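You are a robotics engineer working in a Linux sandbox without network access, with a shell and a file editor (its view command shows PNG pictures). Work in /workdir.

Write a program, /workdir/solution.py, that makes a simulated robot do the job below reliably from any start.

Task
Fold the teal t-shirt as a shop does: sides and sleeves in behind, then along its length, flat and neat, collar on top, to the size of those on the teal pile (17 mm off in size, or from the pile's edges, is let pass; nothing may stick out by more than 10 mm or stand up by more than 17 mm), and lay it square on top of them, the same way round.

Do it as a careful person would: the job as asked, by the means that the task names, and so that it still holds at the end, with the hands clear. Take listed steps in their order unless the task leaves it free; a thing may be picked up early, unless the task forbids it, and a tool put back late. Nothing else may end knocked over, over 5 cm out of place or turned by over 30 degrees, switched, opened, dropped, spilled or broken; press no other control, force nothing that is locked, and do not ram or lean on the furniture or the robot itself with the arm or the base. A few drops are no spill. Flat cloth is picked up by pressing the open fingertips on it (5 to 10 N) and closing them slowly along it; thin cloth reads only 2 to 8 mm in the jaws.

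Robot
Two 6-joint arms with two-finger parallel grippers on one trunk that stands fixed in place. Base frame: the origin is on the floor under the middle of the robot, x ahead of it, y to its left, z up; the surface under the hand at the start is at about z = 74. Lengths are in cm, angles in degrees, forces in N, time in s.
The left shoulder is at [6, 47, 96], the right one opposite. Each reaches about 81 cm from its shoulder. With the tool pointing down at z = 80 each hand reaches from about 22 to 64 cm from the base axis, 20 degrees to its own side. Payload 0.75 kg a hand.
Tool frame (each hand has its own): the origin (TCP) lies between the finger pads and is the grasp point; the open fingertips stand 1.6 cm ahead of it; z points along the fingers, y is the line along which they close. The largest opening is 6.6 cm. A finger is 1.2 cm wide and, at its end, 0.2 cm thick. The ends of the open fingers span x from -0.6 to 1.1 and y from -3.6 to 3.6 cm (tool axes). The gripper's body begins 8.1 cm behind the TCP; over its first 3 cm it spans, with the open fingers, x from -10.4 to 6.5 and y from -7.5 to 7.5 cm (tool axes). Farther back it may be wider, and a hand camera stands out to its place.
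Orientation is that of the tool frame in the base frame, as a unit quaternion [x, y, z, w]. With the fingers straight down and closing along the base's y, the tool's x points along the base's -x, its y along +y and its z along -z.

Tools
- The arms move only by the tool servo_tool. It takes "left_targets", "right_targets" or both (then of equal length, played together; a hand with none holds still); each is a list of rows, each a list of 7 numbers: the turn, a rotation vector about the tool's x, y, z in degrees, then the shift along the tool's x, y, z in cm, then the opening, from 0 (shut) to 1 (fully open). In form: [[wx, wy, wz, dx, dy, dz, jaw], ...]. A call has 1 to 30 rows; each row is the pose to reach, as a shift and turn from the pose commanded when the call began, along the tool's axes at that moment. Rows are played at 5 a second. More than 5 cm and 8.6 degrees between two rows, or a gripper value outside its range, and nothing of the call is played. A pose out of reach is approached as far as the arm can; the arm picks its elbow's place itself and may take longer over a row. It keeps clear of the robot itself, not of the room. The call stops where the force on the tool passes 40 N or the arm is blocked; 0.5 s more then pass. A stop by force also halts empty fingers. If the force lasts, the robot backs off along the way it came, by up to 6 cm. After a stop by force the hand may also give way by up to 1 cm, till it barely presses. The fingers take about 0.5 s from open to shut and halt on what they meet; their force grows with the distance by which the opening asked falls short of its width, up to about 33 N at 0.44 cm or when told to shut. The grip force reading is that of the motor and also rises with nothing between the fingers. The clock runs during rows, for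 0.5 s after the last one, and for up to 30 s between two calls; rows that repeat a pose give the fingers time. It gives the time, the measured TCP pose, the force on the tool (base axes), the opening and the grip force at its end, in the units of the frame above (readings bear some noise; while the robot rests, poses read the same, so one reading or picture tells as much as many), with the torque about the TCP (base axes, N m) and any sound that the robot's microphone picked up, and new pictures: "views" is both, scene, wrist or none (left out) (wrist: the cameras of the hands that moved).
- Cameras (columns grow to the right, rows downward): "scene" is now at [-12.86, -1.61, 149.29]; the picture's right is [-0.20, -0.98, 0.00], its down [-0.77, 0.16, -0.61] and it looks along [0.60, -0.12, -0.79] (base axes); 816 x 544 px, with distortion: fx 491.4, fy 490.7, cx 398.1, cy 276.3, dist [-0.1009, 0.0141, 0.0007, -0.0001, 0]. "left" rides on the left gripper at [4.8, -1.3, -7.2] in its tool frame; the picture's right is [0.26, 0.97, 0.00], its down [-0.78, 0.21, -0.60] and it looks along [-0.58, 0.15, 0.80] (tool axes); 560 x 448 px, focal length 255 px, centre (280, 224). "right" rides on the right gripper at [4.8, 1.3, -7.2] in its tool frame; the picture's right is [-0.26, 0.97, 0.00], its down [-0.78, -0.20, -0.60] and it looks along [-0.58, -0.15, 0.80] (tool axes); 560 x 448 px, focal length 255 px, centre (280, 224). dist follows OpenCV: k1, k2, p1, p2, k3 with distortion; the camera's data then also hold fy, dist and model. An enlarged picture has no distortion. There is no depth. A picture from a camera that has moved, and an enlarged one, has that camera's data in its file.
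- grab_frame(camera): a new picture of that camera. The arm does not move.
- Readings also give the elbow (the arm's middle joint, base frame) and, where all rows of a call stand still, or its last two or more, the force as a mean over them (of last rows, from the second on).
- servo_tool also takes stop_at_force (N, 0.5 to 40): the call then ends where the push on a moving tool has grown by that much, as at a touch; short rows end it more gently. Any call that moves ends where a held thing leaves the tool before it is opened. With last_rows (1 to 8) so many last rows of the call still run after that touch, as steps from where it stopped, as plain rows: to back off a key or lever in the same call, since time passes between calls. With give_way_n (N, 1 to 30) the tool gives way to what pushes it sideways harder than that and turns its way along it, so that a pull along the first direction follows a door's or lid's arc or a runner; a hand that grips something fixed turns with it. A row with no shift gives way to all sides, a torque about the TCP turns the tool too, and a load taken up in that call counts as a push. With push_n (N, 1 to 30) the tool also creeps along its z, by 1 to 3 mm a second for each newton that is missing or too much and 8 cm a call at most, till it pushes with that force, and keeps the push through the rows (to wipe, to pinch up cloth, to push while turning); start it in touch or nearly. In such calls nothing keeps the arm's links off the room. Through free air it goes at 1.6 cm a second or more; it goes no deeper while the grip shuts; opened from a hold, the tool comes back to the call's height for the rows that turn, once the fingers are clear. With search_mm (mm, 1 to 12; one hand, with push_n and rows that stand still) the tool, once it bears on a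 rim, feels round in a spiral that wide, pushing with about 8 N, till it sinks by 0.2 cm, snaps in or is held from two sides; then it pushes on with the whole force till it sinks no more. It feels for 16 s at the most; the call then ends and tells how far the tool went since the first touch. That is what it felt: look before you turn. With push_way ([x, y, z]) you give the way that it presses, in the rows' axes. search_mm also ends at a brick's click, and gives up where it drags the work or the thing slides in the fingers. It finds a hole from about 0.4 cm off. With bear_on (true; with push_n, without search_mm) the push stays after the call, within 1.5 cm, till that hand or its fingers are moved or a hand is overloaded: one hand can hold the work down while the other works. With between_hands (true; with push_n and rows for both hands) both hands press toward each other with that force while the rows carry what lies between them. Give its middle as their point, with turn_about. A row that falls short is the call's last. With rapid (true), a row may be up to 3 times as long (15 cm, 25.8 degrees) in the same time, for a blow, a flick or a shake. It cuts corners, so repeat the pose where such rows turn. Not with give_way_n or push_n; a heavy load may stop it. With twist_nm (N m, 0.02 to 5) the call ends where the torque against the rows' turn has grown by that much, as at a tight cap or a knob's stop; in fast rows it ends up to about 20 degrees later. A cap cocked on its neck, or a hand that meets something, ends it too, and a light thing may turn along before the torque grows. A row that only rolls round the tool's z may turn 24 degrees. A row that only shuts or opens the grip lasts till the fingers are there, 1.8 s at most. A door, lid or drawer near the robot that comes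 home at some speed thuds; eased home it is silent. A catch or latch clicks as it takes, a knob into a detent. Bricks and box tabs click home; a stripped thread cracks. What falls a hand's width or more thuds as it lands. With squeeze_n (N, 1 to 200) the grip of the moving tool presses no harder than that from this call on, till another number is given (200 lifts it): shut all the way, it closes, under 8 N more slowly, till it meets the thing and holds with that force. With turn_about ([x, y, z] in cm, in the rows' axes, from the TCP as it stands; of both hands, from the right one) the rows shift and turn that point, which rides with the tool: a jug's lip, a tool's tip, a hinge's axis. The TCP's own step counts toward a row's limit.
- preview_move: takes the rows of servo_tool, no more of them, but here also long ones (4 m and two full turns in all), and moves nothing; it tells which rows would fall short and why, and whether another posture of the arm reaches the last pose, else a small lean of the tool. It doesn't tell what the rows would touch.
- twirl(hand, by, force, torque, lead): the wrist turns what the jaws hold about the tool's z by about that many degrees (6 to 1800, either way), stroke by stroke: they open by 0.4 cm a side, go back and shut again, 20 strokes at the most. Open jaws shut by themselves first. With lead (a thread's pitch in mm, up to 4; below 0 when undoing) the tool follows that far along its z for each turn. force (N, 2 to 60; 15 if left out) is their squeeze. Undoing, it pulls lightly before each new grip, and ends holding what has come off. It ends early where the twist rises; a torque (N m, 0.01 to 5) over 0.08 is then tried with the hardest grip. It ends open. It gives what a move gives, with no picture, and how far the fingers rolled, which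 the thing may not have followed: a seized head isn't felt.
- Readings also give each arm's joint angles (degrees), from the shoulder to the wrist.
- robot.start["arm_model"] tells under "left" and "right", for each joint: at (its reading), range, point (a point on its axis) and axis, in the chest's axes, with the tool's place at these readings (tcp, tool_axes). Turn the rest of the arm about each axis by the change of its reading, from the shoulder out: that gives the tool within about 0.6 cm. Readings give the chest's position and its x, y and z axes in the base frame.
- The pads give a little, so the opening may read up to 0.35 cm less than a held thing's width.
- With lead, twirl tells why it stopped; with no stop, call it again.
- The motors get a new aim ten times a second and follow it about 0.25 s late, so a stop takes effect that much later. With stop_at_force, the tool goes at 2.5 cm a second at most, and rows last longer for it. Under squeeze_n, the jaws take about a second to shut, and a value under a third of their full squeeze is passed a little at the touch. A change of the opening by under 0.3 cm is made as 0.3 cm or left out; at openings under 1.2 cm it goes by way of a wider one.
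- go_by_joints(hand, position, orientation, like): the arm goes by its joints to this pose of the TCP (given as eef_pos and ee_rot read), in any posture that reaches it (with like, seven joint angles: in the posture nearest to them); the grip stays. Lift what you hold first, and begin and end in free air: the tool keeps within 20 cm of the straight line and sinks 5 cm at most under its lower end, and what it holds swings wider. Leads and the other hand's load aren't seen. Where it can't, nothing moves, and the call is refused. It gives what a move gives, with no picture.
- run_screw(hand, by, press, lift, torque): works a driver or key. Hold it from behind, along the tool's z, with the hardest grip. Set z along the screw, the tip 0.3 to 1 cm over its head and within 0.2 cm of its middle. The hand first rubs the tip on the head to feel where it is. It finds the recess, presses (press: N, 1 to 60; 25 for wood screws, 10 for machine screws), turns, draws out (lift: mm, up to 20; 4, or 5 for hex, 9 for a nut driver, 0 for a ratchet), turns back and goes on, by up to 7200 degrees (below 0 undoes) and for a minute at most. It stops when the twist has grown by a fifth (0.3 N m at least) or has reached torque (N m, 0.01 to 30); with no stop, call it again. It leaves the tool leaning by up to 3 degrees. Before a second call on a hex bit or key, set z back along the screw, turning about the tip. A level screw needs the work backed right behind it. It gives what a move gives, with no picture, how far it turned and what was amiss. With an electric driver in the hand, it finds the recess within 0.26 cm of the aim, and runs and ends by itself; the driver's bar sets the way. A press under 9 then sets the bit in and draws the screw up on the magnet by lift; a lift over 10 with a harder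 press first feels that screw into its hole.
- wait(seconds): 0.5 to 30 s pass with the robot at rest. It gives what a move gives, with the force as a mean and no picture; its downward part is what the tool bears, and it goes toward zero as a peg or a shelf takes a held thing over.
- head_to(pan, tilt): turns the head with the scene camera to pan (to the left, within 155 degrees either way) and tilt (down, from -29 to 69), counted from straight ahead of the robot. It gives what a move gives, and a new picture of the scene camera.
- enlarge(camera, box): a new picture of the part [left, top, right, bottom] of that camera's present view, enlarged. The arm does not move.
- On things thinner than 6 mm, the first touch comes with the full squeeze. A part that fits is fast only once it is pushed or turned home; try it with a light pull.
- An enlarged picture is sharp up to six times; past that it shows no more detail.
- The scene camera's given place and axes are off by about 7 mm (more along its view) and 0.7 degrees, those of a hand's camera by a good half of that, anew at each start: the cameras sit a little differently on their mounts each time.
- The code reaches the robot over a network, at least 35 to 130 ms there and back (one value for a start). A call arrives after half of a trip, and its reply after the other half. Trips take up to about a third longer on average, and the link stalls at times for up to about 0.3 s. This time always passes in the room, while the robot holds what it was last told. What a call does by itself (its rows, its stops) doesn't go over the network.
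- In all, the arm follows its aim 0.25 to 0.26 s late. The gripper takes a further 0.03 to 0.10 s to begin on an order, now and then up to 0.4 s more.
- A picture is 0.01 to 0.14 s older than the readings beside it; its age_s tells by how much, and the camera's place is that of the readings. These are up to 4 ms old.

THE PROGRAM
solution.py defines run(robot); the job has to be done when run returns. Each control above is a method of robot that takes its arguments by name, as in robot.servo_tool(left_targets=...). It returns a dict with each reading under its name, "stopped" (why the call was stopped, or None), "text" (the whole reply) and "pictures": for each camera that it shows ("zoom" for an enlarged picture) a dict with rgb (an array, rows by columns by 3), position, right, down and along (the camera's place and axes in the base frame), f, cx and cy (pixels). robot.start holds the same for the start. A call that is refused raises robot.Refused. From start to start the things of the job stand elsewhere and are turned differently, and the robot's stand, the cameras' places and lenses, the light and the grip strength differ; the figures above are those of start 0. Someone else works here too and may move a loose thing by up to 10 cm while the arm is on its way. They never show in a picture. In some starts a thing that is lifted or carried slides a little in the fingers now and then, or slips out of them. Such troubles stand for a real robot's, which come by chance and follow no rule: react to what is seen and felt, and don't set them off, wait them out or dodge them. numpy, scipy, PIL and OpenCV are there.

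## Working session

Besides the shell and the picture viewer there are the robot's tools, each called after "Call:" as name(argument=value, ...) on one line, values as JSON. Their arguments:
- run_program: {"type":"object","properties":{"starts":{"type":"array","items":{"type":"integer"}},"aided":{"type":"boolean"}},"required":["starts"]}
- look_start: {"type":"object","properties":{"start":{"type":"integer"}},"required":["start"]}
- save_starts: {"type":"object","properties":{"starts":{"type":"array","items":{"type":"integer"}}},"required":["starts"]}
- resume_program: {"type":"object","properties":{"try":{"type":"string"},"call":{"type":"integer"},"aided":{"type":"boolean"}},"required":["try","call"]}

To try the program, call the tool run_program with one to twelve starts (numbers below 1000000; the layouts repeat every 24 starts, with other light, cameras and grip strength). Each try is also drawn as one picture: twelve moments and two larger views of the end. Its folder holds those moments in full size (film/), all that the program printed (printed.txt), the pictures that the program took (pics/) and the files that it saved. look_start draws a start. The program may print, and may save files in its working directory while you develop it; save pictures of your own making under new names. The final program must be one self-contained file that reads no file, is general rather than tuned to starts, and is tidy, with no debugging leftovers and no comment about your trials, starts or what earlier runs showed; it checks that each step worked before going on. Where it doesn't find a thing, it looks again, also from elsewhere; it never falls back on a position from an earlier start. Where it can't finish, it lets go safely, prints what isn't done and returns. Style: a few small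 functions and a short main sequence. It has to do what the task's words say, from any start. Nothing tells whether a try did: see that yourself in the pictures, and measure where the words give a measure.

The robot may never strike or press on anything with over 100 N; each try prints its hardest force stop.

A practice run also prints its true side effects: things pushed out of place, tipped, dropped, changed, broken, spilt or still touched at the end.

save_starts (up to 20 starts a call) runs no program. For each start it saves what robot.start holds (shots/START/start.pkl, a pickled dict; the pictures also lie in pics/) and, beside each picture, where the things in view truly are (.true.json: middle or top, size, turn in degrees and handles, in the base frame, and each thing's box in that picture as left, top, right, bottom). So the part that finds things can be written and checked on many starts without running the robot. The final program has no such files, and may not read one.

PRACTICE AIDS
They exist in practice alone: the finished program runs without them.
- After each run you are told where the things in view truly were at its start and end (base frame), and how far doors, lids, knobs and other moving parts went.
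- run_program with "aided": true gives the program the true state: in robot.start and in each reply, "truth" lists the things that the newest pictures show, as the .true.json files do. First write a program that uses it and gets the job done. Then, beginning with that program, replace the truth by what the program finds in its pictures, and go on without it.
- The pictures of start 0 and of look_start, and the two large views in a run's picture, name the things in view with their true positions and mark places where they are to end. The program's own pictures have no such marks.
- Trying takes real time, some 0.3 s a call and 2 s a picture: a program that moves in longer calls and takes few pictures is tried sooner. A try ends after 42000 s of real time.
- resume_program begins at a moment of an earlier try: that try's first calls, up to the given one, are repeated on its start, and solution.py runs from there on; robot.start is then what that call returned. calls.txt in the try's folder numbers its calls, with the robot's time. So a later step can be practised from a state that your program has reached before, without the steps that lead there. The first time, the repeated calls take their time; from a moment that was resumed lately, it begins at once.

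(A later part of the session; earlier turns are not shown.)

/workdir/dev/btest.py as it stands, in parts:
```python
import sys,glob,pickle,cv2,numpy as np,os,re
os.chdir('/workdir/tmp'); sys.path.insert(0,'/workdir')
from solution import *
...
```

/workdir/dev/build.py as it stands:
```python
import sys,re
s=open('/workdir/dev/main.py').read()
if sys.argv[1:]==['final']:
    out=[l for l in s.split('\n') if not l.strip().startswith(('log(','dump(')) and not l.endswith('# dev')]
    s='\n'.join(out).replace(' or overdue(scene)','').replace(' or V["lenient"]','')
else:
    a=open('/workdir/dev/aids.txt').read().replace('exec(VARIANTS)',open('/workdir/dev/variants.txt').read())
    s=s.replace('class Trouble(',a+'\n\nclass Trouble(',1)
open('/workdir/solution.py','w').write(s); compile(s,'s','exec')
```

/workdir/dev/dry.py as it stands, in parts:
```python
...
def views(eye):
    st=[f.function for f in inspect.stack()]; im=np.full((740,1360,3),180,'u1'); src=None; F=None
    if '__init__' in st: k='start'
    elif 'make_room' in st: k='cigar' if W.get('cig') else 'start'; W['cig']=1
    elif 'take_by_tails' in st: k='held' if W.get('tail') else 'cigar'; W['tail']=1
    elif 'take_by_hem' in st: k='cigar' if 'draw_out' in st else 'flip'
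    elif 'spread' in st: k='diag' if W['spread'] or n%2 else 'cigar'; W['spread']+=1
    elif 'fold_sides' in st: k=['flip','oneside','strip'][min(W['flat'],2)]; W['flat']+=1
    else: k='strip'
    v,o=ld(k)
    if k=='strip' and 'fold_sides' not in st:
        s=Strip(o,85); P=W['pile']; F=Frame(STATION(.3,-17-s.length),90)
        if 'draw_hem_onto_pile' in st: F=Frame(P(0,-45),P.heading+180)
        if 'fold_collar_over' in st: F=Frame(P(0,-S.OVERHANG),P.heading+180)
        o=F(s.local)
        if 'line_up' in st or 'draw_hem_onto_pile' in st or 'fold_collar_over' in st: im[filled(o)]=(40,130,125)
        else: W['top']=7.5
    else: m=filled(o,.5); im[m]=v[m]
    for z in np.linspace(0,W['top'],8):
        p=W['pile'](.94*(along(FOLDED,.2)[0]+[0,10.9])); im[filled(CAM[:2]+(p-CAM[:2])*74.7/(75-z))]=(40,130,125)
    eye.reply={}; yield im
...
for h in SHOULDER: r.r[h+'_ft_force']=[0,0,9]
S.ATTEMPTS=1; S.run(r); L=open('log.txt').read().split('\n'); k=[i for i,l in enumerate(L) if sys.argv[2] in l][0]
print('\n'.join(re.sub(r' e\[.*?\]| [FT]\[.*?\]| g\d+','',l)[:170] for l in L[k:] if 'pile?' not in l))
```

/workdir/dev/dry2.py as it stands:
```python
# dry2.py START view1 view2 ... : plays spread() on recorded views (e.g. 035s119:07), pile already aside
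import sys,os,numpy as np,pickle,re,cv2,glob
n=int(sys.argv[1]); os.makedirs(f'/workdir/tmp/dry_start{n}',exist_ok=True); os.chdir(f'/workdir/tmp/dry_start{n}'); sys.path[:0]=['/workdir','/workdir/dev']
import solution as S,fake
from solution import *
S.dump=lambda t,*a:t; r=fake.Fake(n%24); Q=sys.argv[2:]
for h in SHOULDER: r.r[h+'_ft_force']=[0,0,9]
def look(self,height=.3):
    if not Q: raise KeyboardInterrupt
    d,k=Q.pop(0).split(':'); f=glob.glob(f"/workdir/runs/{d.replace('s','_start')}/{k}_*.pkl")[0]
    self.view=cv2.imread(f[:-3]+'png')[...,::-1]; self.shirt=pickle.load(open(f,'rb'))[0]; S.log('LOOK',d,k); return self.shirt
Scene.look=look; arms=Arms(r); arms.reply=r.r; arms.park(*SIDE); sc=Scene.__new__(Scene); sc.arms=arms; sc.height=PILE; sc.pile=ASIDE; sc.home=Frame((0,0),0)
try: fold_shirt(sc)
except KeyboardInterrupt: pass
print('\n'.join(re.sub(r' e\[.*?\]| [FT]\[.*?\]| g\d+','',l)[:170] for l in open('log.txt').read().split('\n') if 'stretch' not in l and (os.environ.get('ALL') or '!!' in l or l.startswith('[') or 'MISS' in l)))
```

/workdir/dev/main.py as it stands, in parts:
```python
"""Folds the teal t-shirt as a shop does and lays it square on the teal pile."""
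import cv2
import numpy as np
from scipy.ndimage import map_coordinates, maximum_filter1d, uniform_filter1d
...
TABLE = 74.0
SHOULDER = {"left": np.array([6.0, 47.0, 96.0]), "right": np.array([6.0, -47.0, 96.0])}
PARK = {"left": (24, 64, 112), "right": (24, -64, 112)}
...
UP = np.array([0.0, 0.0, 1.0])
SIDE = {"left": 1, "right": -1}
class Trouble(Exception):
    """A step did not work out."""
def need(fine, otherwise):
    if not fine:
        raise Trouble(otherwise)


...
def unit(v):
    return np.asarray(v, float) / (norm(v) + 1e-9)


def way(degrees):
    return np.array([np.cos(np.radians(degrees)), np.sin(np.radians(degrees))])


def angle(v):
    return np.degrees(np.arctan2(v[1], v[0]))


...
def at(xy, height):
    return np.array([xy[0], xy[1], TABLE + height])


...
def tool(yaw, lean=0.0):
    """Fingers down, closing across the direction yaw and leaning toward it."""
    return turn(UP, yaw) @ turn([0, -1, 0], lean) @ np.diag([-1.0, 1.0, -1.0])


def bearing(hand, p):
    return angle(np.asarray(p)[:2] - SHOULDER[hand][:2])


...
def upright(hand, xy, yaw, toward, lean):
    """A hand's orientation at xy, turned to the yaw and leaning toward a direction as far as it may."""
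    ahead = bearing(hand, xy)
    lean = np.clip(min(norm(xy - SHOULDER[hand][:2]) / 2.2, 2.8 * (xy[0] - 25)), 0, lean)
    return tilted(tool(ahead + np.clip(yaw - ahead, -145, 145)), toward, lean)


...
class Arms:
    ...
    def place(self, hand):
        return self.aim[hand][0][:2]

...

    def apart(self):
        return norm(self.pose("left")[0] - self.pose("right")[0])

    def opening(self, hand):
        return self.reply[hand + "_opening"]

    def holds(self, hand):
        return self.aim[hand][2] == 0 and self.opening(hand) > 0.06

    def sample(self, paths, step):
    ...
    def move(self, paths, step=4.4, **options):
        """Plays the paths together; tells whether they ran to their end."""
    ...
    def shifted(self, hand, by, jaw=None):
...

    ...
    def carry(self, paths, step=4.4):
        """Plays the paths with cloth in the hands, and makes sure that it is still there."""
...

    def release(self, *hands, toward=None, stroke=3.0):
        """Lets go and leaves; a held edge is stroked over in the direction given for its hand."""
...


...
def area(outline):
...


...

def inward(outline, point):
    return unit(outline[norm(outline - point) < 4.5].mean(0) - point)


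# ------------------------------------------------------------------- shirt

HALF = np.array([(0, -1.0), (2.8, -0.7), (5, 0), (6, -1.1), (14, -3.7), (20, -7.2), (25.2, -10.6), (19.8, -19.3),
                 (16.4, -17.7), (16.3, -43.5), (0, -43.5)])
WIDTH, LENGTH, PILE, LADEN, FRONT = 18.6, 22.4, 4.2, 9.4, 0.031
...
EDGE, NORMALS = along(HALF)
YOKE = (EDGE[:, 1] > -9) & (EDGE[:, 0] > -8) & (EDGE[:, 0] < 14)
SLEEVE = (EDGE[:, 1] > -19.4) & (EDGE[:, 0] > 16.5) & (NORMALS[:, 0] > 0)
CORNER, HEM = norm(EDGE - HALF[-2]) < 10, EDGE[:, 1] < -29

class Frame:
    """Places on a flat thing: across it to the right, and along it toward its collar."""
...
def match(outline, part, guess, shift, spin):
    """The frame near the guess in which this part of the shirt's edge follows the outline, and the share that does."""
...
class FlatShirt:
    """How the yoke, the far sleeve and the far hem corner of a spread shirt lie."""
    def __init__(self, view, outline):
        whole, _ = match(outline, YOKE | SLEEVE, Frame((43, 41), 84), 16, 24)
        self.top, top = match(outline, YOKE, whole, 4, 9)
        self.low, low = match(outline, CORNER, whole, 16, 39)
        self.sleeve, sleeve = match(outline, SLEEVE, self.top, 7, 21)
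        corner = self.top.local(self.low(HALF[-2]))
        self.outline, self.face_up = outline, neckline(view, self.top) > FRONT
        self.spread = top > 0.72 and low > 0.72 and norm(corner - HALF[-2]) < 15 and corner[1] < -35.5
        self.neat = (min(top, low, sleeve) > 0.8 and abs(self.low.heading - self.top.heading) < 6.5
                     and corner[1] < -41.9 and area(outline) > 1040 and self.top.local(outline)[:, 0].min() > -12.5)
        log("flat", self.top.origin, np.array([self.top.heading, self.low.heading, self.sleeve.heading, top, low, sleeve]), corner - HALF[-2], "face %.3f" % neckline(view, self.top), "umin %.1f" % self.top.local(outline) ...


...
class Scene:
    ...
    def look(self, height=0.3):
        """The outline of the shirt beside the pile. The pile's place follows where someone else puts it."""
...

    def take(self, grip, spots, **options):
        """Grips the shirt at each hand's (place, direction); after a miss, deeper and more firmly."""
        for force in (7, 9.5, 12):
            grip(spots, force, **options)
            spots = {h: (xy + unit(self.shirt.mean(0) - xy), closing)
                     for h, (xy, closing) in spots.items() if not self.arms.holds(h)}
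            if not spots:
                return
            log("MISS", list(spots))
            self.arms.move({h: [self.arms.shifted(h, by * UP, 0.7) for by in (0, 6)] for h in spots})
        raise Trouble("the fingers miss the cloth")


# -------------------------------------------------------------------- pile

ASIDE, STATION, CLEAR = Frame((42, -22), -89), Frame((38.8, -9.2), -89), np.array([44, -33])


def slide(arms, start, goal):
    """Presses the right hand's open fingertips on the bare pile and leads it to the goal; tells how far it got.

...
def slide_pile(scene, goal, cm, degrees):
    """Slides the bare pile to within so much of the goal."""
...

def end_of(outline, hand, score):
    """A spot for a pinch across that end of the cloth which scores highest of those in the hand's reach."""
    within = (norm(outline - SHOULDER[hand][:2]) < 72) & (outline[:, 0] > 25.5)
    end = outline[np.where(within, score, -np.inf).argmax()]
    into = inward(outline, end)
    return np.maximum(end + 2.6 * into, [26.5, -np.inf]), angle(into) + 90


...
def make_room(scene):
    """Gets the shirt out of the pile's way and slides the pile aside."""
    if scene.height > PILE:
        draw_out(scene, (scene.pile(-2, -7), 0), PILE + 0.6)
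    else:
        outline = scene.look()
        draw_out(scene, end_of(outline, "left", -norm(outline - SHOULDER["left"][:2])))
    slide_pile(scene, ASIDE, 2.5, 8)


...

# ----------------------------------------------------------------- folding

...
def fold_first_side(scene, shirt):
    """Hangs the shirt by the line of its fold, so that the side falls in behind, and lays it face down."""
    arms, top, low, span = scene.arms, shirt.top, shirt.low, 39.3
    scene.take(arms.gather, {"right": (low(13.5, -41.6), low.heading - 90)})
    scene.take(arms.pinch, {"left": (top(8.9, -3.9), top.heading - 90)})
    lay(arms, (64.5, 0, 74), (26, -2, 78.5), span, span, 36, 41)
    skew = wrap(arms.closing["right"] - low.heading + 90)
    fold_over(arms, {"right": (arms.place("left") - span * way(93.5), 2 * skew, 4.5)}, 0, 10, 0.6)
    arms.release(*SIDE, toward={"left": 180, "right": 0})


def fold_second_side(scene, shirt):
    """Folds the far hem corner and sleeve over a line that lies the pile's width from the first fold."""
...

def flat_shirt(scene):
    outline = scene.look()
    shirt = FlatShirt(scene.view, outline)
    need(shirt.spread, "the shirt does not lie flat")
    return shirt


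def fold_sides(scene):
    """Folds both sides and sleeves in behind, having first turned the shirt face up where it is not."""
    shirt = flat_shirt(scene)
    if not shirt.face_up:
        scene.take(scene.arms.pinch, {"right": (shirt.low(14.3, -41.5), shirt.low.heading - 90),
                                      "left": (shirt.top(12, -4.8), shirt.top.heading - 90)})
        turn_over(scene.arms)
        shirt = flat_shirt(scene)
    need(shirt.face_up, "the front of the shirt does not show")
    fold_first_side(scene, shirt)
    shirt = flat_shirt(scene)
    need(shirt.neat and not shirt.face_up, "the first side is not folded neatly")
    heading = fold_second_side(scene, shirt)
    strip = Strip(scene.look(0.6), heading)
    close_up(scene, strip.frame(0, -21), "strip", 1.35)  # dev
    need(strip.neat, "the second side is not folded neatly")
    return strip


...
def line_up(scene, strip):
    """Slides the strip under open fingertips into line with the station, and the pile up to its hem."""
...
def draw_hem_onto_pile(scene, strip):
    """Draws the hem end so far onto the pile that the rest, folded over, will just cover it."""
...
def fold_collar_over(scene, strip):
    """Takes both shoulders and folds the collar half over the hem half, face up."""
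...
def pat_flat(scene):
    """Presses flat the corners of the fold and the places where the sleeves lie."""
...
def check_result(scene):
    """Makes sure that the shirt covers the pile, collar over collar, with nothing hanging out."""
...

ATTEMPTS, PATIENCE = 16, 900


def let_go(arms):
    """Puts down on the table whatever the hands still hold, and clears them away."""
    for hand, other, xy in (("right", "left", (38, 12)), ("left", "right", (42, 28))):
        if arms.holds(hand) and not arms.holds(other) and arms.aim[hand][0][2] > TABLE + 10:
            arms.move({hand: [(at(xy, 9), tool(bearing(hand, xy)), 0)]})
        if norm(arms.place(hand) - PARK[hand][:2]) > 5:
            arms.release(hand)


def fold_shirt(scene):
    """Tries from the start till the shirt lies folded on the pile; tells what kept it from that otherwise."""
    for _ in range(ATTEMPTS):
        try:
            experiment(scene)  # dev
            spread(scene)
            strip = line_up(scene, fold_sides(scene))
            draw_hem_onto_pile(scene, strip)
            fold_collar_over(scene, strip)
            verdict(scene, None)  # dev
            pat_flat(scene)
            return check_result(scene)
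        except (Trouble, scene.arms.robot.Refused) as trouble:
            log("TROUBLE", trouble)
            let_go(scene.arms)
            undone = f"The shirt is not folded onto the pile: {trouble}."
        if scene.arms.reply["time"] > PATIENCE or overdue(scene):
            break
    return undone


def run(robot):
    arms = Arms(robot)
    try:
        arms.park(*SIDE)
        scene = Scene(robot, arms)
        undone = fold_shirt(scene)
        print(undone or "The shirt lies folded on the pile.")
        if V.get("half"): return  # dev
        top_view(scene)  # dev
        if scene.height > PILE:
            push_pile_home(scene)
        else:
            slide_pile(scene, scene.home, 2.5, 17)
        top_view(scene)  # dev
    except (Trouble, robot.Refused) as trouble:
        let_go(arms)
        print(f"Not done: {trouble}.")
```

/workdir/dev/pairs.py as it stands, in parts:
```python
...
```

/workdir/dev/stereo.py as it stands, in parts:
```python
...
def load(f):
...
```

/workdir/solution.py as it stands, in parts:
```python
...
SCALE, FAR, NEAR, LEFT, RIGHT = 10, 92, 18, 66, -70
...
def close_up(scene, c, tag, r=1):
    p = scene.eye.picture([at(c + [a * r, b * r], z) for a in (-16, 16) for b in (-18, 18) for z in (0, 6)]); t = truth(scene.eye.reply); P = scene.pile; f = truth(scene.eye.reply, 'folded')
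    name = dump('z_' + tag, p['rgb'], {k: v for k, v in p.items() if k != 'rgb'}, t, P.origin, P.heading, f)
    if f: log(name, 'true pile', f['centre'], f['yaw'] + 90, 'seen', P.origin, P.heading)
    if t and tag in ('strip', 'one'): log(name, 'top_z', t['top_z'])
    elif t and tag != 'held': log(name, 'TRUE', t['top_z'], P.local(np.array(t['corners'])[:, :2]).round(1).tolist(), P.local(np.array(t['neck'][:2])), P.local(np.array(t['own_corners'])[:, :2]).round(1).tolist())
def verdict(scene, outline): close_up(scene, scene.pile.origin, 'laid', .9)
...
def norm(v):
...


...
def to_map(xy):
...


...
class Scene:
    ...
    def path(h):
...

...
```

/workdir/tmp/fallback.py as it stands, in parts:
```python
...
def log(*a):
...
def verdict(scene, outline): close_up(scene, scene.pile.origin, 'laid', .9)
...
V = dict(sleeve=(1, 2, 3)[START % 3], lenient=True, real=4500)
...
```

```bash
cd /workdir; cat > dev/tails.py <<'E'
import sys,glob,pickle,cv2,numpy as np,os,re
os.chdir('/workdir/tmp'); sys.path.insert(0,'/workdir')
from solution import *
out=[];W=235
for f in sorted(glob.glob('/workdir/runs/03[56]_*/??_draw_out.pkl')):
    o,t,*_=pickle.load(open(f,'rb')); C=np.array(t['own_corners']+[t['neck']])[:,:2]; h=norm(C-[31,10])
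    if h[:2].min()>5 or '04_' in f: continue
    im=cv2.imread(f[:-3]+'png'); im=np.clip(im*(170/np.percentile(im[220:700,90:790,1],30)).clip(1,2),0,255).astype('u1')
    for q,c in zip(C,[(0,255,255),(0,140,255),(255,0,255),(255,0,0),(255,255,255)]): cv2.circle(im,np.int32(to_map(q)),8,c,-1)
    r=norm(o-[31,10]); cv2.circle(im,np.int32(to_map(o[r.argmax()])),16,(0,0,255),3)
    sharp = norm(o - uniform_filter1d(o, 14 * SCALE, axis=0, mode="wrap")); cv2.circle(im,np.int32(to_map(o[(r+4*sharp).argmax()])),24,(0,0,0),3)
    im=cv2.resize(im[160:680,40:640],(W,W*52//60),interpolation=cv2.INTER_AREA); cv2.putText(im,f.split('start')[1][:6]+' %.0f'%r.max(),(3,14),0,.45,(0,0,255),1); out.append(im)
out+=[out[0]*0]*(-len(out)%8)
cv2.imwrite('a.jpg',np.vstack([np.hstack(out[i:i+8]) for i in range(0,len(out),8)]))
E
python3 dev/tails.py
```

```text
(no output)
```

View /workdir/tmp/a.jpg

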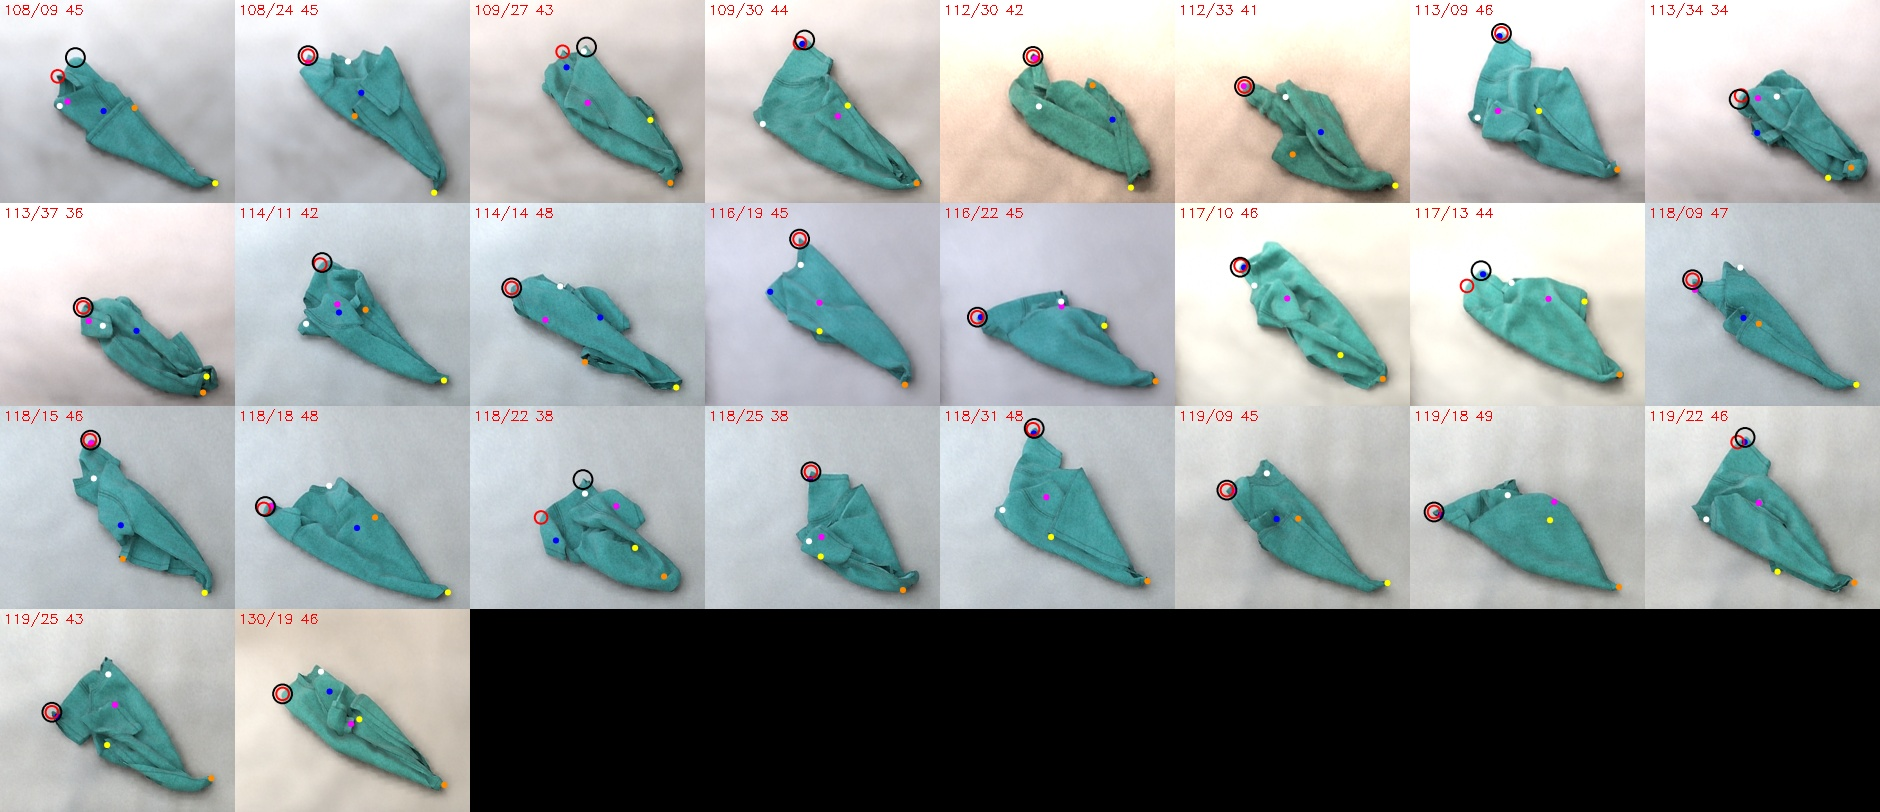

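```bash
cd /workdir
python3 - <<'E'
import re
s=open('dev/main.py').read()
def rep(a,b,n=1):
    global s
    assert s.count(a)==n,(a,s.count(a)); s=s.replace(a,b)
def block(start,end,new):
    global s
    i=s.index(start); j=s.index(end,i); s=s[:i]+new+s[j:]

rep('''    def holds(self, hand):
        return self.aim[hand][2] == 0 and self.opening(hand) > 0.06
''','''    def shut(self, hand):
        return self.aim[hand][2] == 0

    def holds(self, hand, least=0.03):
        return self.shut(hand) and self.opening(hand) > least
''')
rep('''    def apart(self):
        return norm(self.pose("left")[0] - self.pose("right")[0])
''','''    def apart(self):
        return norm(self.place("left") - self.place("right"))
''')
rep('''    def take(self, grip, spots, **options):
        """Grips the shirt at each hand's (place, direction); after a miss, deeper and more firmly."""
        for force in (7, 9.5, 12):
            grip(spots, force, **options)
            spots = {h: (xy + unit(self.shirt.mean(0) - xy), closing)
                     for h, (xy, closing) in spots.items() if not self.arms.holds(h)}
''','''    def take(self, grip, spots, deeper=1.0, **options):
        """Grips the shirt at each hand's (place, direction); after a miss, deeper and more firmly."""
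        for force in (7, 9.5, 12):
            grip(spots, force, **options)
            spots = {h: (xy + deeper * unit(self.shirt.mean(0) - xy), closing)
                     for h, (xy, closing) in spots.items() if not self.arms.holds(h, 0.09)}
''')
rep('''        raise Trouble("the fingers miss the cloth")
''','''        raise Trouble("the fingers miss the cloth")

    def take_end(self, hand, outline, score):
        """Pinches across that end of the shirt which scores highest of those in the hand's reach."""
        within = (norm(outline - SHOULDER[hand][:2]) < 71) & (outline[:, 0] > 25.5)
        need(within.any(), "the cloth is out of reach")
        end = outline[np.where(within, score, -np.inf).argmax()]
        into = unit(outline[norm(outline - end) < 4.5].mean(0) - end)
        self.take(self.arms.pinch, {hand: (np.maximum(end + 2.6 * into, [26.5, -np.inf]), angle(into) + 90)}, 2.5)
''')
block('def inward(outline, point):','# ------------------------------------------------------------------- shirt','')
rep('''YOKE = (EDGE[:, 1] > -9) & (EDGE[:, 0] > -8) & (EDGE[:, 0] < 14)
SLEEVE = (EDGE[:, 1] > -19.4) & (EDGE[:, 0] > 16.5) & (NORMALS[:, 0] > 0)
''','''YOKE, OTHER_YOKE = ((EDGE[:, 1] > -9) & (abs(side * EDGE[:, 0] - 3) < 11) for side in (1, -1))
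SLEEVE, OTHER_SLEEVE = ((EDGE[:, 1] > -19.4) & (side * EDGE[:, 0] > 16.5) & (side * NORMALS[:, 0] > 0) for side in (1, -1))
''')
rep("norm(corner - HALF[-2]) < 15 and corner[1] < -35.5","norm(corner - HALF[-2]) < 15 and corner[1] < -38.5")

block('def end_of(outline, hand, score):','# ----------------------------------------------------------------- folding','''RIGHT_END, LEFT_END, PATIENCE = (31, 10), (52, 50), 1200


def drag(arms, start, end):
    """Lets the shirt hang from the left hand over the start and lays it out from there to the end."""
    top = at(start, 54), tool(bearing("left", start), 45), 0
    low = end - 8 * unit(np.subtract(end, start))
    arms.carry({"left": [arms.shifted("left", 12 * UP), top, top]})
    arms.carry({"left": [(at(low, 6), tool(bearing("left", low), 10), 0), (at(end, 2.5), tool(bearing("left", end)), 0)]})


def lay(arms, top, end, span, heights, shake=True):
    """Lets the shirt hang taut between both hands and lays it down toward the robot, its other face up.

    Top and end are the right hand's x and y, and the direction to the left hand.
    The shirt hangs at the first of the heights, and the laying begins at the second."""
    top, end = np.array(top, float), np.array(end, float)
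    yaw = {h: arms.yaw(h) - angle(arms.place("left") - arms.place("right")) for h in SIDE}
    log("span", span, arms.apart())

    def pose(hand, t, z):
        *right, line = top + t * (end - top)
        xy = right + span * way(line) * (hand == "left")
        return at(xy, z), upright(hand, xy, yaw[hand] + line, line + 90, 18), 0

    arms.carry({h: [arms.shifted(h, 10 * UP)] + 2 * [pose(h, 0, heights[0])] for h in SIDE})
    if shake:
        arms.carry({h: [arms.shifted(h, z * UP) for z in 2 * (-9, -9, 1, 1) + (0,)] for h in SIDE}, 14)
    arms.carry({h: [pose(h, t, z) for t, z in ((0.04, heights[1]), (0.86, 4.5), (1, 1.5))] for h in SIDE}, 3.6)


def draw_out(scene):
    """Draws the shirt out on the table, with what the left hand holds toward the right, and lets go."""
    drag(scene.arms, (62, 50), RIGHT_END)
    scene.height = PILE
    scene.arms.release("left")


def take_tail(scene):
    """Takes the end that trailed when the shirt was drawn out."""
    outline = scene.look()
    scene.take_end("left", outline, norm(outline - RIGHT_END))


def far_corner(outline, toward):
    """A score for the corner that stands out farthest in a direction."""
    sharp = norm(outline - uniform_filter1d(outline, 8 * SCALE, axis=0, mode="wrap"))
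    return outline @ way(toward) + 7 * sharp - 30 * (outline[:, 0] < outline[:, 0].mean() + 3)


def hem_corner(outline, guess):
    """A score for a hem corner of a shirt that was laid down by the wrong two ends; the guess is a direction."""
    if match(outline, OTHER_YOKE | OTHER_SLEEVE, Frame((48, 13), -41), 11, 15)[1] > 0.85:
        return outline @ way(120)
    if match(outline, HEM, Frame((15.5, 23), 180), 10, 12)[1] > 0.78 and area(outline) > 880:
        return far_corner(outline, 35)
    return far_corner(outline, guess) if abs(guess) < 90 else outline @ way(guess)


def take_sleeve(scene):
    """Takes with the left hand what is most likely a sleeve, once the pile is out of the way."""
    crowded = scene.pile is scene.home or norm(scene.pile.origin - ASIDE.origin) > 6
    if scene.height > PILE:
        scene.take(scene.arms.pinch, {"left": (scene.pile(-2, -7), 0)}, floor=PILE + 0.6)
    else:
        outline = scene.look()
        if area(outline) > 560 and not crowded:
            return scene.take_end("left", outline, far_corner(outline, 25))
        scene.take_end("left", outline, -norm(outline - SHOULDER["left"][:2]))
    draw_out(scene)
    scene.look()
    slide_pile(scene, ASIDE, *((2.5, 8) if crowded else (6, 30)))
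    take_tail(scene)


def take_other_end(scene):
    """Lays the shirt out from the left hand; the right takes its tail if it is as long as from sleeve to hem corner."""
    drag(scene.arms, (33, -3), LEFT_END)
    outline = scene.look()
    length = norm(outline - LEFT_END)
    log("length", length.max())
    if length.max() > 45:
        scene.take_end("right", outline, length)
    return scene.arms.holds("right")


def lay_slantwise(scene):
    """Lays the shirt down by its two ends; gives its yoke if they were a sleeve and the opposite hem corner."""
    arms = scene.arms
    lay(arms, (62, -1, 90), (29, 0, 86), np.clip(49.5, arms.apart() + 1.5, arms.apart() + 4), (44, 36))
    arms.release("left")
    yoke, share = match(scene.look(), YOKE | SLEEVE, Frame((50, 37), 41), 11, 12)
    log("diag", yoke.origin, np.array([yoke.heading, share]))
    return yoke if share > 0.86 and yoke.heading > 30 else None


def turn_over(scene, yoke, hem=None):
    """Takes the shirt by its far shoulder and, unless that is held, the hem corner; lays it on its other face."""
    arms, spots = scene.arms, {"left": (yoke(12, -4.8), yoke.heading - 90)}
    scene.take(arms.pinch, dict(spots, right=(hem(14.3, -41.5), hem.heading - 90)) if hem else spots)
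    lay(arms, (65, -3, 73), (27.5, 2, 81), np.clip(38.3, arms.apart() + 0.5, arms.apart() + 5), (42, 39))
    arms.release(*SIDE)


def spread(scene):
    """Hangs the shirt by one end after another till it opens, and lays it flat with its collar to the left."""
    take_sleeve(scene)
    for guess in cycle((-110, -110, 25, -110, 130)):
        yoke = take_other_end(scene) and lay_slantwise(scene)
        if yoke:
            return turn_over(scene, yoke)
        need(scene.arms.reply["time"] < PATIENCE, "the shirt does not open")
        scene.arms.release(*filter(scene.arms.shut, SIDE))
        outline = scene.look()
        scene.take_end("left", outline, hem_corner(outline, guess))
        draw_out(scene)
        take_tail(scene)


''')
rep("import cv2\n","from itertools import cycle\n\nimport cv2\n")
rep("lay(arms, (64.5, 0, 74), (26, -2, 78.5), span, span, 36, 41)","lay(arms, (64.5, 0, 74), (26, -2, 78.5), span, (41, 36), shake=False)")
block('def flat_shirt(scene):','    heading = fold_second_side(scene, shirt)','''def fold_sides(scene):
    """Folds both sides and sleeves in behind. A shirt that lies face down, or is badly folded, is turned over first."""
    folded = False
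    for left in range(6, -1, -1):
        outline = scene.look()
        shirt = FlatShirt(scene.view, outline)
        need(shirt.spread, "the shirt does not lie flat")
        if folded and shirt.neat and not shirt.face_up:
            break
        need(left, "the first side is not folded neatly")
        folded = shirt.face_up
        if folded:
            fold_first_side(scene, shirt)
        else:
            turn_over(scene, shirt.top, shirt.low)
''')
block('ATTEMPTS, PATIENCE = 16, 900','def run(robot):','''def let_go(arms):
    """Puts down on the table whatever the hands may still hold, and clears them away."""
    for hand, other, xy in (("right", "left", (38, 12)), ("left", "right", (42, 28))):
        if arms.shut(hand) and not arms.holds(other) and arms.aim[hand][0][2] > TABLE + 10:
            arms.move({hand: [(at(xy, 9), tool(bearing(hand, xy)), 0)]})
        if norm(arms.place(hand) - PARK[hand][:2]) > 5:
            arms.release(hand)


def fold_shirt(scene):
    """Tries from the start till the shirt lies folded on the pile; tells whether it does."""
    for _ in range(20):
        try:
            spread(scene)
            strip = line_up(scene, fold_sides(scene))
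            draw_hem_onto_pile(scene, strip)
            fold_collar_over(scene, strip)
            verdict(scene, None)  # dev
            pat_flat(scene)
            check_result(scene)
            return True
        except (Trouble, scene.arms.robot.Refused) as trouble:
            log("TROUBLE", trouble)
            print(f"Letting go: {trouble}.")
            let_go(scene.arms)
        if scene.arms.reply["time"] > PATIENCE:
            break
    return False


''')
rep('''        undone = fold_shirt(scene)
        print(undone or "The shirt lies folded on the pile.")
        if V.get("half"): return  # dev
''','''        print("The shirt lies folded on the pile." if fold_shirt(scene) else "Not done: the shirt is not folded.")
''')
open('dev/main.py','w').write(s)
E
echo "V = dict(real=99999)" > dev/variants.txt; python3 dev/build.py; grep -n "inward\|end_of\|flat_shirt\|overdue\|V\[" dev/main.py; sed -n '/^def run/,$p' dev/main.py
```

```text
1057:    """A hand at the side edge of a strip: fingers pitched down and inward, and rolled as the held end turns over."""
def run(robot):
    arms = Arms(robot)
    try:
        arms.park(*SIDE)
        scene = Scene(robot, arms)
        print("The shirt lies folded on the pile." if fold_shirt(scene) else "Not done: the shirt is not folded.")
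        top_view(scene)  # dev
        if scene.height > PILE:
            push_pile_home(scene)
        else:
            slide_pile(scene, scene.home, 2.5, 17)
        top_view(scene)  # dev
    except (Trouble, robot.Refused) as trouble:
        let_go(arms)
        print(f"Not done: {trouble}.")
```

```bash
cd /workdir; python3 - <<'E'
s=open('dev/main.py').read()
def rep(a,b,n=1):
    global s
    assert s.count(a)==n,(a,s.count(a)); s=s.replace(a,b)
rep("slide_pile(scene, ASIDE, *((2.5, 8) if crowded else (6, 30)))","slide_pile(scene, ASIDE, 2.5, 8)")
i=s.index('def let_go(arms):'); j=s.index('def fold_shirt')
s=s[:i]+'''def let_go(arms):
    """Clears the hands away; the last one to hold the shirt puts it down on the table."""
    for hand in sorted(("right", "left"), key=arms.holds):
        xy = (42, 28) if hand == "left" else (38, 12)
        if list(filter(arms.holds, SIDE)) == [hand] and arms.aim[hand][0][2] > TABLE + 10:
            arms.move({hand: [(at(xy, 9), tool(bearing(hand, xy)), 0)]})
        if norm(arms.place(hand) - PARK[hand][:2]) > 5:
            arms.release(hand)


'''+s[j:]
rep('''    def shut(self, hand):
        return self.aim[hand][2] == 0

    def holds(self, hand, least=0.03):
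        return self.shut(hand) and self.opening(hand) > least
''','''    def holds(self, hand, least=0.03):
        return self.aim[hand][2] == 0 and self.opening(hand) > least
''')
rep("        scene.arms.release(*filter(scene.arms.shut, SIDE))\n","        let_go(scene.arms)\n")
i=s.index('def let_go(arms):'); j=s.index('def fold_shirt'); f=s[i:j]; s=s[:i]+s[j:]
rep("def drag(arms, start, end):",f+"def drag(arms, start, end):")
open('dev/main.py','w').write(s)
d=open('dev/dry2.py').read().replace("Scene.look=look;","Scene.look=look; S.slide_pile=lambda *a:S.log('SLIDE'); S.close_up=S.wrist_left=lambda *a:0;")
open('dev/dry2.py','w').write(d)
E
python3 dev/build.py; cat dev/fake.py | head -50
python3 dev/dry2.py 0 036s121:08 036s121:09 036s121:09 036s121:10 036s121:11 035s118:09 035s118:06 035s118:08 035s119:09 035s119:06 035s119:07 035s119:08 035s119:18 034s101:06 034s101:07 034s101:08 035s116:22 034s101:09 034s101:10 034s101:11 035s118:15 035s116:06 035s116:07 035s116:08 035s116:08 035s114:06 035s114:07 035s114:08 035s114:09 035s113:11 035s113:12 035s113:13 | cut -c1-150
```

```text
import pickle,numpy as np,cv2,ik
from scipy.spatial.transform import Rotation as Ro
SH={'left':np.array([6,47,96.]),'right':np.array([6,-47,96.])}
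class Fake:
    class Refused(Exception): pass
    def __init__(s,n=0):
        s.start=pickle.load(open(f'/workdir/shots/{n}/start.pkl','rb')); s.r=dict(s.start); s.r['text']=''; s.r['stopped']=None
    box=None; top=6.3
    prev={'left':None,'right':None}
    def go_by_joints(s,hand,position,orientation):
        s.r=dict(s.r); s.r[hand+'_eef_pos']=position; s.r[hand+'_ee_rot']=orientation; return s.r
    def check(s,k):
        n=len(k.get('left_targets') or k.get('right_targets')); worst={}
        for i in range(n):
            B={}
            for h in SH:
                p=np.array(s.r[h+'_eef_pos']); R=Ro.from_quat(s.r[h+'_ee_rot']); w=k[h+'_targets'][i] if h+'_targets' in k else [0]*7
                q=p+R.apply(w[3:6]); Q=(R*Ro.from_rotvec(w[:3],degrees=True)).as_matrix(); old=s.prev[h]; j,e,wr=ik.joints(h,q,Q,old); s.prev[h]=j; P,r=B[h]=ik.arm(h,q,Q,e,wr)
                pl=(np.hypot(np.maximum(P[:,0]-19.3,0),np.maximum(P[:,2]-80,0))-r).min(); tb=(P[:,2]-r).min()-74
                if pl<2.3: worst[h+' PLATE']=min(round(pl,1),worst.get(h+' PLATE',9))
                if s.box is not None:
                    l=np.abs(s.box.local(P[:,:2]))-[9.5,11.5]; c=(np.sqrt((np.maximum(l,0)**2).sum(1)+np.maximum(P[:,2]-74-s.top,0)**2)-r)[r>1.3].min()
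                    if c<2.5: worst[h+' PILE']=min(round(c,1),worst.get(h+' PILE',9))
                if tb<1: worst[h+' TABLE']=round(tb,1)
                if abs(j[0])>172 or abs(j[2])>172 or not -103<j[1]<124: worst[h+' JOINT']=j.round()
                if old is not None and np.abs(j-old).max()>45: worst[h+' JUMP']=(j-old).round()
            g=(np.linalg.norm(B['left'][0][:,None]-B['right'][0],axis=2)-B['left'][1][:,None]-B['right'][1]).min()
            if g<1: worst['GAP']=min(round(g,1),worst.get('GAP',9))
        return ' '.join(f'!!{a} {b}' for a,b in worst.items())
    def servo_tool(s,**k):
        r=dict(s.r); n=0; r['text']=s.check(k)
        for h in SH:
            rows=k.get(h+'_targets')
            if rows is None: continue
            assert 1<=len(rows)<=30 and n in (0,len(rows)); n=len(rows)
            p=np.array(r[h+'_eef_pos']); R=Ro.from_quat(r[h+'_ee_rot']); lp,lR=p,R
            for w in rows:
                q=p+R.apply(w[3:6]); Q=R*Ro.from_rotvec(w[:3],degrees=True); m=3 if k.get('rapid') else 1
                assert np.linalg.norm(q-lp)<=5*m,('step',np.linalg.norm(q-lp)); assert np.degrees((lR.inv()*Q).magnitude())<=8.6*m,'turn'
                assert np.linalg.norm(q-20*Q.as_matrix()[:,2]-SH[h])<58.7,'reach'; assert 0<=w[6]<=1
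                lp,lR=q,Q
            r[h+'_eef_pos']=list(lp); r[h+'_ee_rot']=list(lR.as_quat()); r[h+'_opening']=max(.3,6.6*w[6])
        r['time']+=n*.2+.5; s.r=r; return r
    def head_to(s,**k): return s.r
    def grab_frame(s,**k): return s.r
    def wait(s,**k): return s.r
    def enlarge(s,camera,box): return dict(s.r,pictures={'zoom':s.start['pictures'][camera]})
Letting go: the shirt does not lie flat.
[0|2] LOOK 036s121 08
[0|21] LOOK 036s121 09
[0|21] SLIDE
[0|21] LOOK 036s121 09
[1|35] LOOK 036s121 10
[1|35] length 36.416617086159995
[1|39] LOOK 036s121 11
[1|56] LOOK 035s118 09
[1|70] LOOK 035s118 06
[1|70] length 44.214251096224615
[1|74] LOOK 035s118 08
[1|93] LOOK 035s119 09
[1|108] LOOK 035s119 06
[1|108] length 46.7854678292309
[1|114] span 48.237948170712286 44.237948170712286
[2|127] LOOK 035s119 07
[2|127] diag [38.44 39.8 ] [51.54  0.68]
[2|132] LOOK 035s119 08
[2|149] LOOK 035s119 18
[2|164] LOOK 034s101 06
[2|164] length 47.85498929056405
[2|171] span 49.275529524995456 45.275529524995456
[2|184] LOOK 034s101 07
[2|184] diag [57.31 33.15] [23.66  0.76]
[3|188] LOOK 034s101 08
[3|205] LOOK 035s116 22
[3|220] LOOK 034s101 09
[3|220] length 47.859168400631454
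[3|226] span 49.38509421269573 45.38509421269573
[3|239] LOOK 034s101 10
[3|239] diag [54.43 39.16] [36.33  0.22]
[3|244] LOOK 034s101 11
[3|261] LOOK 035s118 15
[4|275] LOOK 035s116 06
[4|275] length 50.48009508707368
[4|282] span 49.5 47.896289672048475
[4|294] LOOK 035s116 07
[4|294] diag [49.16 37.78] [40.09  0.98]
[4|300] span 38.3 35.169192139311754
[4|315] LOOK 035s116 08
[4|315] flat [42.75 41.9 ] [87.21 93.82 82.58  0.98  0.72  0.97] [-3.86  9.59] face 0.064 umin -14.1 False False
[4|315] TROUBLE the shirt does not lie flat
[4|315] LOOK 035s116 08
[4|329] LOOK 035s114 06
[4|329] length 49.65178748041202
[5|336] span 49.5 47.06712385176284
[5|348] LOOK 035s114 07
[5|348] diag [49.76 36.64] [37.67  1.  ]
[5|354] span 38.3 34.292838869264465
[5|369] LOOK 035s114 08
[5|369] flat [44.8  39.23] [82.19 55.28 77.81  0.98  1.    0.97] [-11.51   2.64] face 0.077 umin -14.4 True False
[5|383] span 39.3 34.48367822513785
[6|397] LOOK 035s114 09
[6|397] flat [42.03 38.88] [85.22 87.48 90.24  0.98  1.    0.65] [1.65 0.33] face 0.013 umin -8.4 True False
[6|403] span 38.3 36.65774513405444
[6|418] LOOK 035s113 11
[6|418] flat [44.24 36.25] [69.64 58.95 65.49  0.98  1.    0.97] [-5.26  0.9 ] face 0.008 umin -10.9 True False
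[6|425] span 38.3 35.553210586884965
[7|439] LOOK 035s113 12
[7|439] flat [44.64 40.57] [83.61 86.34 81.59  0.86  1.    1.  ] [-0.64  1.15] face 0.067 umin -14.1 True False
[7|453] span 39.3 36.893157115585915
[7|467] LOOK 035s113 13
[7|467] flat [41.89 39.43] [85.   88.42 81.2   0.98  1.    1.  ] [0.49 1.06] face 0.008 umin -8.6 True True
[7|467] first fold [-8.79 -8.6 ] [8.4 8.5 8.6 8.7 8.8 8.9 8.8 8.8 8.7 8.6 8.8]
```

```bash
cd /workdir; python3 - <<'E'
d=open('dev/dry.py').read()
i=d.index("    elif 'make_room' in st"); j=d.index("    elif 'fold_sides' in st: k=")
d=d[:i]+"""    elif 'take_sleeve' in st: k='cigar' if W.get('cig') else 'start'; W['cig']=1
    elif 'take_other_end' in st: k='held'
    elif 'lay_slantwise' in st: k='diag'
"""+d[j:]
d=d.replace("S.ATTEMPTS=1; S.run(r); L=","S.PATIENCE=300; S.run(r); print('time',r.r['time'])\nif not hasattr(S,'log'): sys.exit()\nL=")
open('dev/dry.py','w').write(d)
E
python3 dev/dry.py 0 home | grep -a "!!\|^\[\|time\|Let\|shirt\|Not" | cut -c1-170 | head -60; python3 dev/dry.py 5 home | grep -a "!!\|time\|Let\|shirt\|Not" | cut -c1-170 | head -20
```

```text
The shirt lies folded on the pile.
time 284.79999999999995
[0|28] home [ 41.93 -35.21] 19.983108520507812 [0. 0. 0. 0. 0. 0. 0. 0. 0. 0. 0. 0.]
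[1|28] look take_sleeve area 329 top_z None
[1|46] look take_sleeve area 499 top_z None
[1|46] pile [ 41.93 -35.21] 20.0 off [ 0.07 13.21] -109.0
[1|67] pile [ 42.34 -22.03] -88.4 off [-0.34  0.03] -0.6
[2|67] look take_tail area 499 top_z None
[2|80] look take_other_end area 544 top_z None
[2|80] length 49.069440591879584
[2|87] span 49.5 46.649359360854675
[2|100] look lay_slantwise area 919 top_z None
[2|100] diag [49.92 37.16] [40.51  0.95]
[2|106] span 38.3 35.34610967550274
[3|121] look fold_sides area 1233 top_z None
[3|121] flat [44.01 42.44] [81.1  79.75 79.44  1.    1.    1.  ] [-1.53 -0.61] face 0.074 umin -13.0 True False
[3|134] span 39.3 38.373318781048376
[3|149] look fold_sides area 1134 top_z None
[3|149] flat [39.97 43.89] [88.34 92.64 86.85  0.98  0.95  1.  ] [ 0.32 -0.04] face 0.010 umin -9.3 True True
[3|149] first fold [-8.96 -9.54] [9.2 9.3 9.4 9.5 9.5 9.4 9.4 9.3 9.1 8.9 8.8]
[4|165] look fold_sides area 826 top_z None
[4|165] strip [41.63 43.8 ] [84.82 44.35 19.27  0.43] True [9.  9.5 9.7 9.9 9.8 9.8 9.9 9.9 9.8 9.7 9.5 9.2 9.1 9.1] [ 8.8 10.7  9.9  9.3  9.5  9.6  9.6  9.5  9.4  9.5  9
[4|176] strip [41.64 43.8 ] [84.82 44.35 19.27  0.42] True [9.  9.5 9.7 9.9 9.8 9.8 9.9 9.9 9.8 9.7 9.5 9.2 9.1 9.1] [ 8.8 10.7  9.9  9.3  9.5  9.6  9.6  9.5  9.4  9.5  9
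[4|176] look line_up area 819 top_z None
[4|176] strip [37.26 51.89] [89.94 44.13 19.17  0.42] True [8.9 9.4 9.7 9.9 9.8 9.8 9.8 9.9 9.8 9.6 9.4 9.2 9.1 9. ] [ 8.9 10.6  9.8  9.2  9.4  9.5  9.5  9.4  9.3  9.4  9
[4|176] strip [41.64 43.8 ] [84.82 44.35 19.27  0.42] True [9.  9.5 9.7 9.9 9.8 9.8 9.9 9.9 9.8 9.7 9.5 9.2 9.1 9.1] [ 8.8 10.7  9.9  9.3  9.5  9.6  9.6  9.5  9.4  9.5  9
[4|176] pile [ 42.34 -22.03] -88.4 off [-3.54 12.83] -0.6
[4|186] strip [41.64 43.8 ] [84.82 44.35 19.27  0.42] True [9.  9.5 9.7 9.9 9.8 9.8 9.9 9.9 9.8 9.7 9.5 9.2 9.1 9.1] [ 8.8 10.7  9.9  9.3  9.5  9.6  9.6  9.5  9.4  9.5  9
[4|186] pile [39.02 -9.39] -88.2 off [-0.22  0.19] -0.8
  t=191.2 | l [46.2 10.3  0.1] lean16 o4.80 | r [28.5 10.3 -0. ] lean16 o4.80 !!right PILE 1.8
  t=192.5 | l [43.6 10.2  0.1] lean16 o0.30 | r [31.4 10.2 -0.1] lean16 o0.30 !!right PILE 1.7
[4|193] held at {'left': array([  6.59, -41.53]), 'right': array([ -6.33, -41.53])}
[4|196] strip [41.64 43.8 ] [84.82 44.35 19.27  0.42] True [9.  9.5 9.7 9.9 9.8 9.8 9.9 9.9 9.8 9.7 9.5 9.2 9.1 9.1] [ 8.8 10.7  9.9  9.3  9.5  9.6  9.6  9.5  9.4  9.5  9
[4|196] look draw_hem_onto_pile area 1062 top_z None
[4|196] tail off -0.696556638919656
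  t=199.8 | l [ 49.6 -14.5  12.8] lean54 o2.97 | r [ 29.  -14.6  12.8] lean18 o2.97 !!left PILE 2.2
[5|203] strip [41.64 43.8 ] [84.82 44.35 19.27  0.42] True [9.  9.5 9.7 9.9 9.8 9.8 9.9 9.9 9.8 9.7 9.5 9.2 9.1 9.1] [ 8.8 10.7  9.9  9.3  9.5  9.6  9.6  9.5  9.4  9.5  9
[5|203] look fold_collar_over area 907 top_z None
[5|203] yoke [  0.49 -36.6 ] -0.21690979184901948 1.0
[5|203] depth {'left': np.float64(7.0), 'right': np.float64(6.25)}
  t=208.2 | l [46.7 20.4  0.1] lean1 o4.80 | r [28.4 21.1  0.3] lean40 o4.80 !!right PLATE 2.1
[5|210] held at {'left': array([ 6.74, -7.  ]), 'right': array([-6.74, -6.25])}
  t=216.9 | l [ 47.5 -14.6   6.6] lean47 o0.30 | r [ 30.9 -15.3   6.6] lean41 o0.30 !!left PILE 1.1
  t=217.6 | l [ 47.5 -14.6   6.6] lean47 o0.30 | r [ 30.9 -15.3   6.6] lean41 o0.30 !!left PILE 1.1
  t=219.3 | l [ 50.1 -14.5  13.6] lean54 o2.97 | r [ 28.3 -15.4  13.6] lean41 o2.97 !!left PILE 0.4
[5|252] strip [41.64 43.8 ] [84.82 44.35 19.27  0.42] True [9.  9.5 9.7 9.9 9.8 9.8 9.9 9.9 9.8 9.7 9.5 9.2 9.1 9.1] [ 8.8 10.7  9.9  9.3  9.5  9.6  9.6  9.5  9.4  9.5  9
[5|252] pile [38.61 -9.58] -88.3 off 9.23 [-1.   0.  22.   2.2]
[6|264] expect [ 48.22 -29.37] -39.9
[6|264] strip [41.64 43.8 ] [84.82 44.35 19.27  0.42] True [9.  9.5 9.7 9.9 9.8 9.8 9.9 9.9 9.8 9.7 9.5 9.2 9.1 9.1] [ 8.8 10.7  9.9  9.3  9.5  9.6  9.6  9.5  9.4  9.5  9
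[6|264] pile [ 49.01 -28.54] -41.0 off 3.48 [ -1.  270.   18.    2.2]
[6|274] expect [ 42.51 -45.32] -1.4
[6|274] strip [41.64 43.8 ] [84.82 44.35 19.27  0.42] True [9.  9.5 9.7 9.9 9.8 9.8 9.9 9.9 9.8 9.7 9.5 9.2 9.1 9.1] [ 8.8 10.7  9.9  9.3  9.5  9.6  9.6  9.5  9.4  9.5  9
[6|274] pile [ 41.6  -45.76] -1.2 off 3.77 [-1.  90.  10.   1.1]
[6|281] expect [ 40.85 -35.79] 9.8
[7|281] strip [41.64 43.8 ] [84.82 44.35 19.27  0.42] True [9.  9.5 9.7 9.9 9.8 9.8 9.9 9.9 9.8 9.7 9.5 9.2 9.1 9.1] [ 8.8 10.7  9.9  9.3  9.5  9.6  9.6  9.5  9.4  9.5  9
[7|281] pile [ 39.43 -36.02] 7.3 off 0.94 None
The shirt lies folded on the pile.
time 271.6000000000001
  t=187.1 | l [46.2 10.3  0.1] lean16 o4.80 | r [28.5 10.3 -0. ] lean16 o4.80 !!right PILE 1.7
  t=188.4 | l [43.6 10.2  0.1] lean16 o0.30 | r [31.4 10.2 -0.1] lean16 o0.30 !!right PILE 1.6
  t=195.7 | l [ 49.5 -14.1  12.8] lean52 o2.97 | r [ 29.  -13.5  12.8] lean18 o2.97 !!left PILE 2.5
  t=212.8 | l [ 47.5 -14.7   6.6] lean47 o0.30 | r [ 30.8 -13.1   6.6] lean41 o0.30 !!left PILE 1.2
  t=213.5 | l [ 47.5 -14.7   6.6] lean47 o0.30 | r [ 30.8 -13.1   6.6] lean41 o0.30 !!left PILE 1.2
  t=215.2 | l [ 50.1 -14.7  13.6] lean54 o2.97 | r [ 28.2 -13.1  13.6] lean41 o2.97 !!left PILE 0.5
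```

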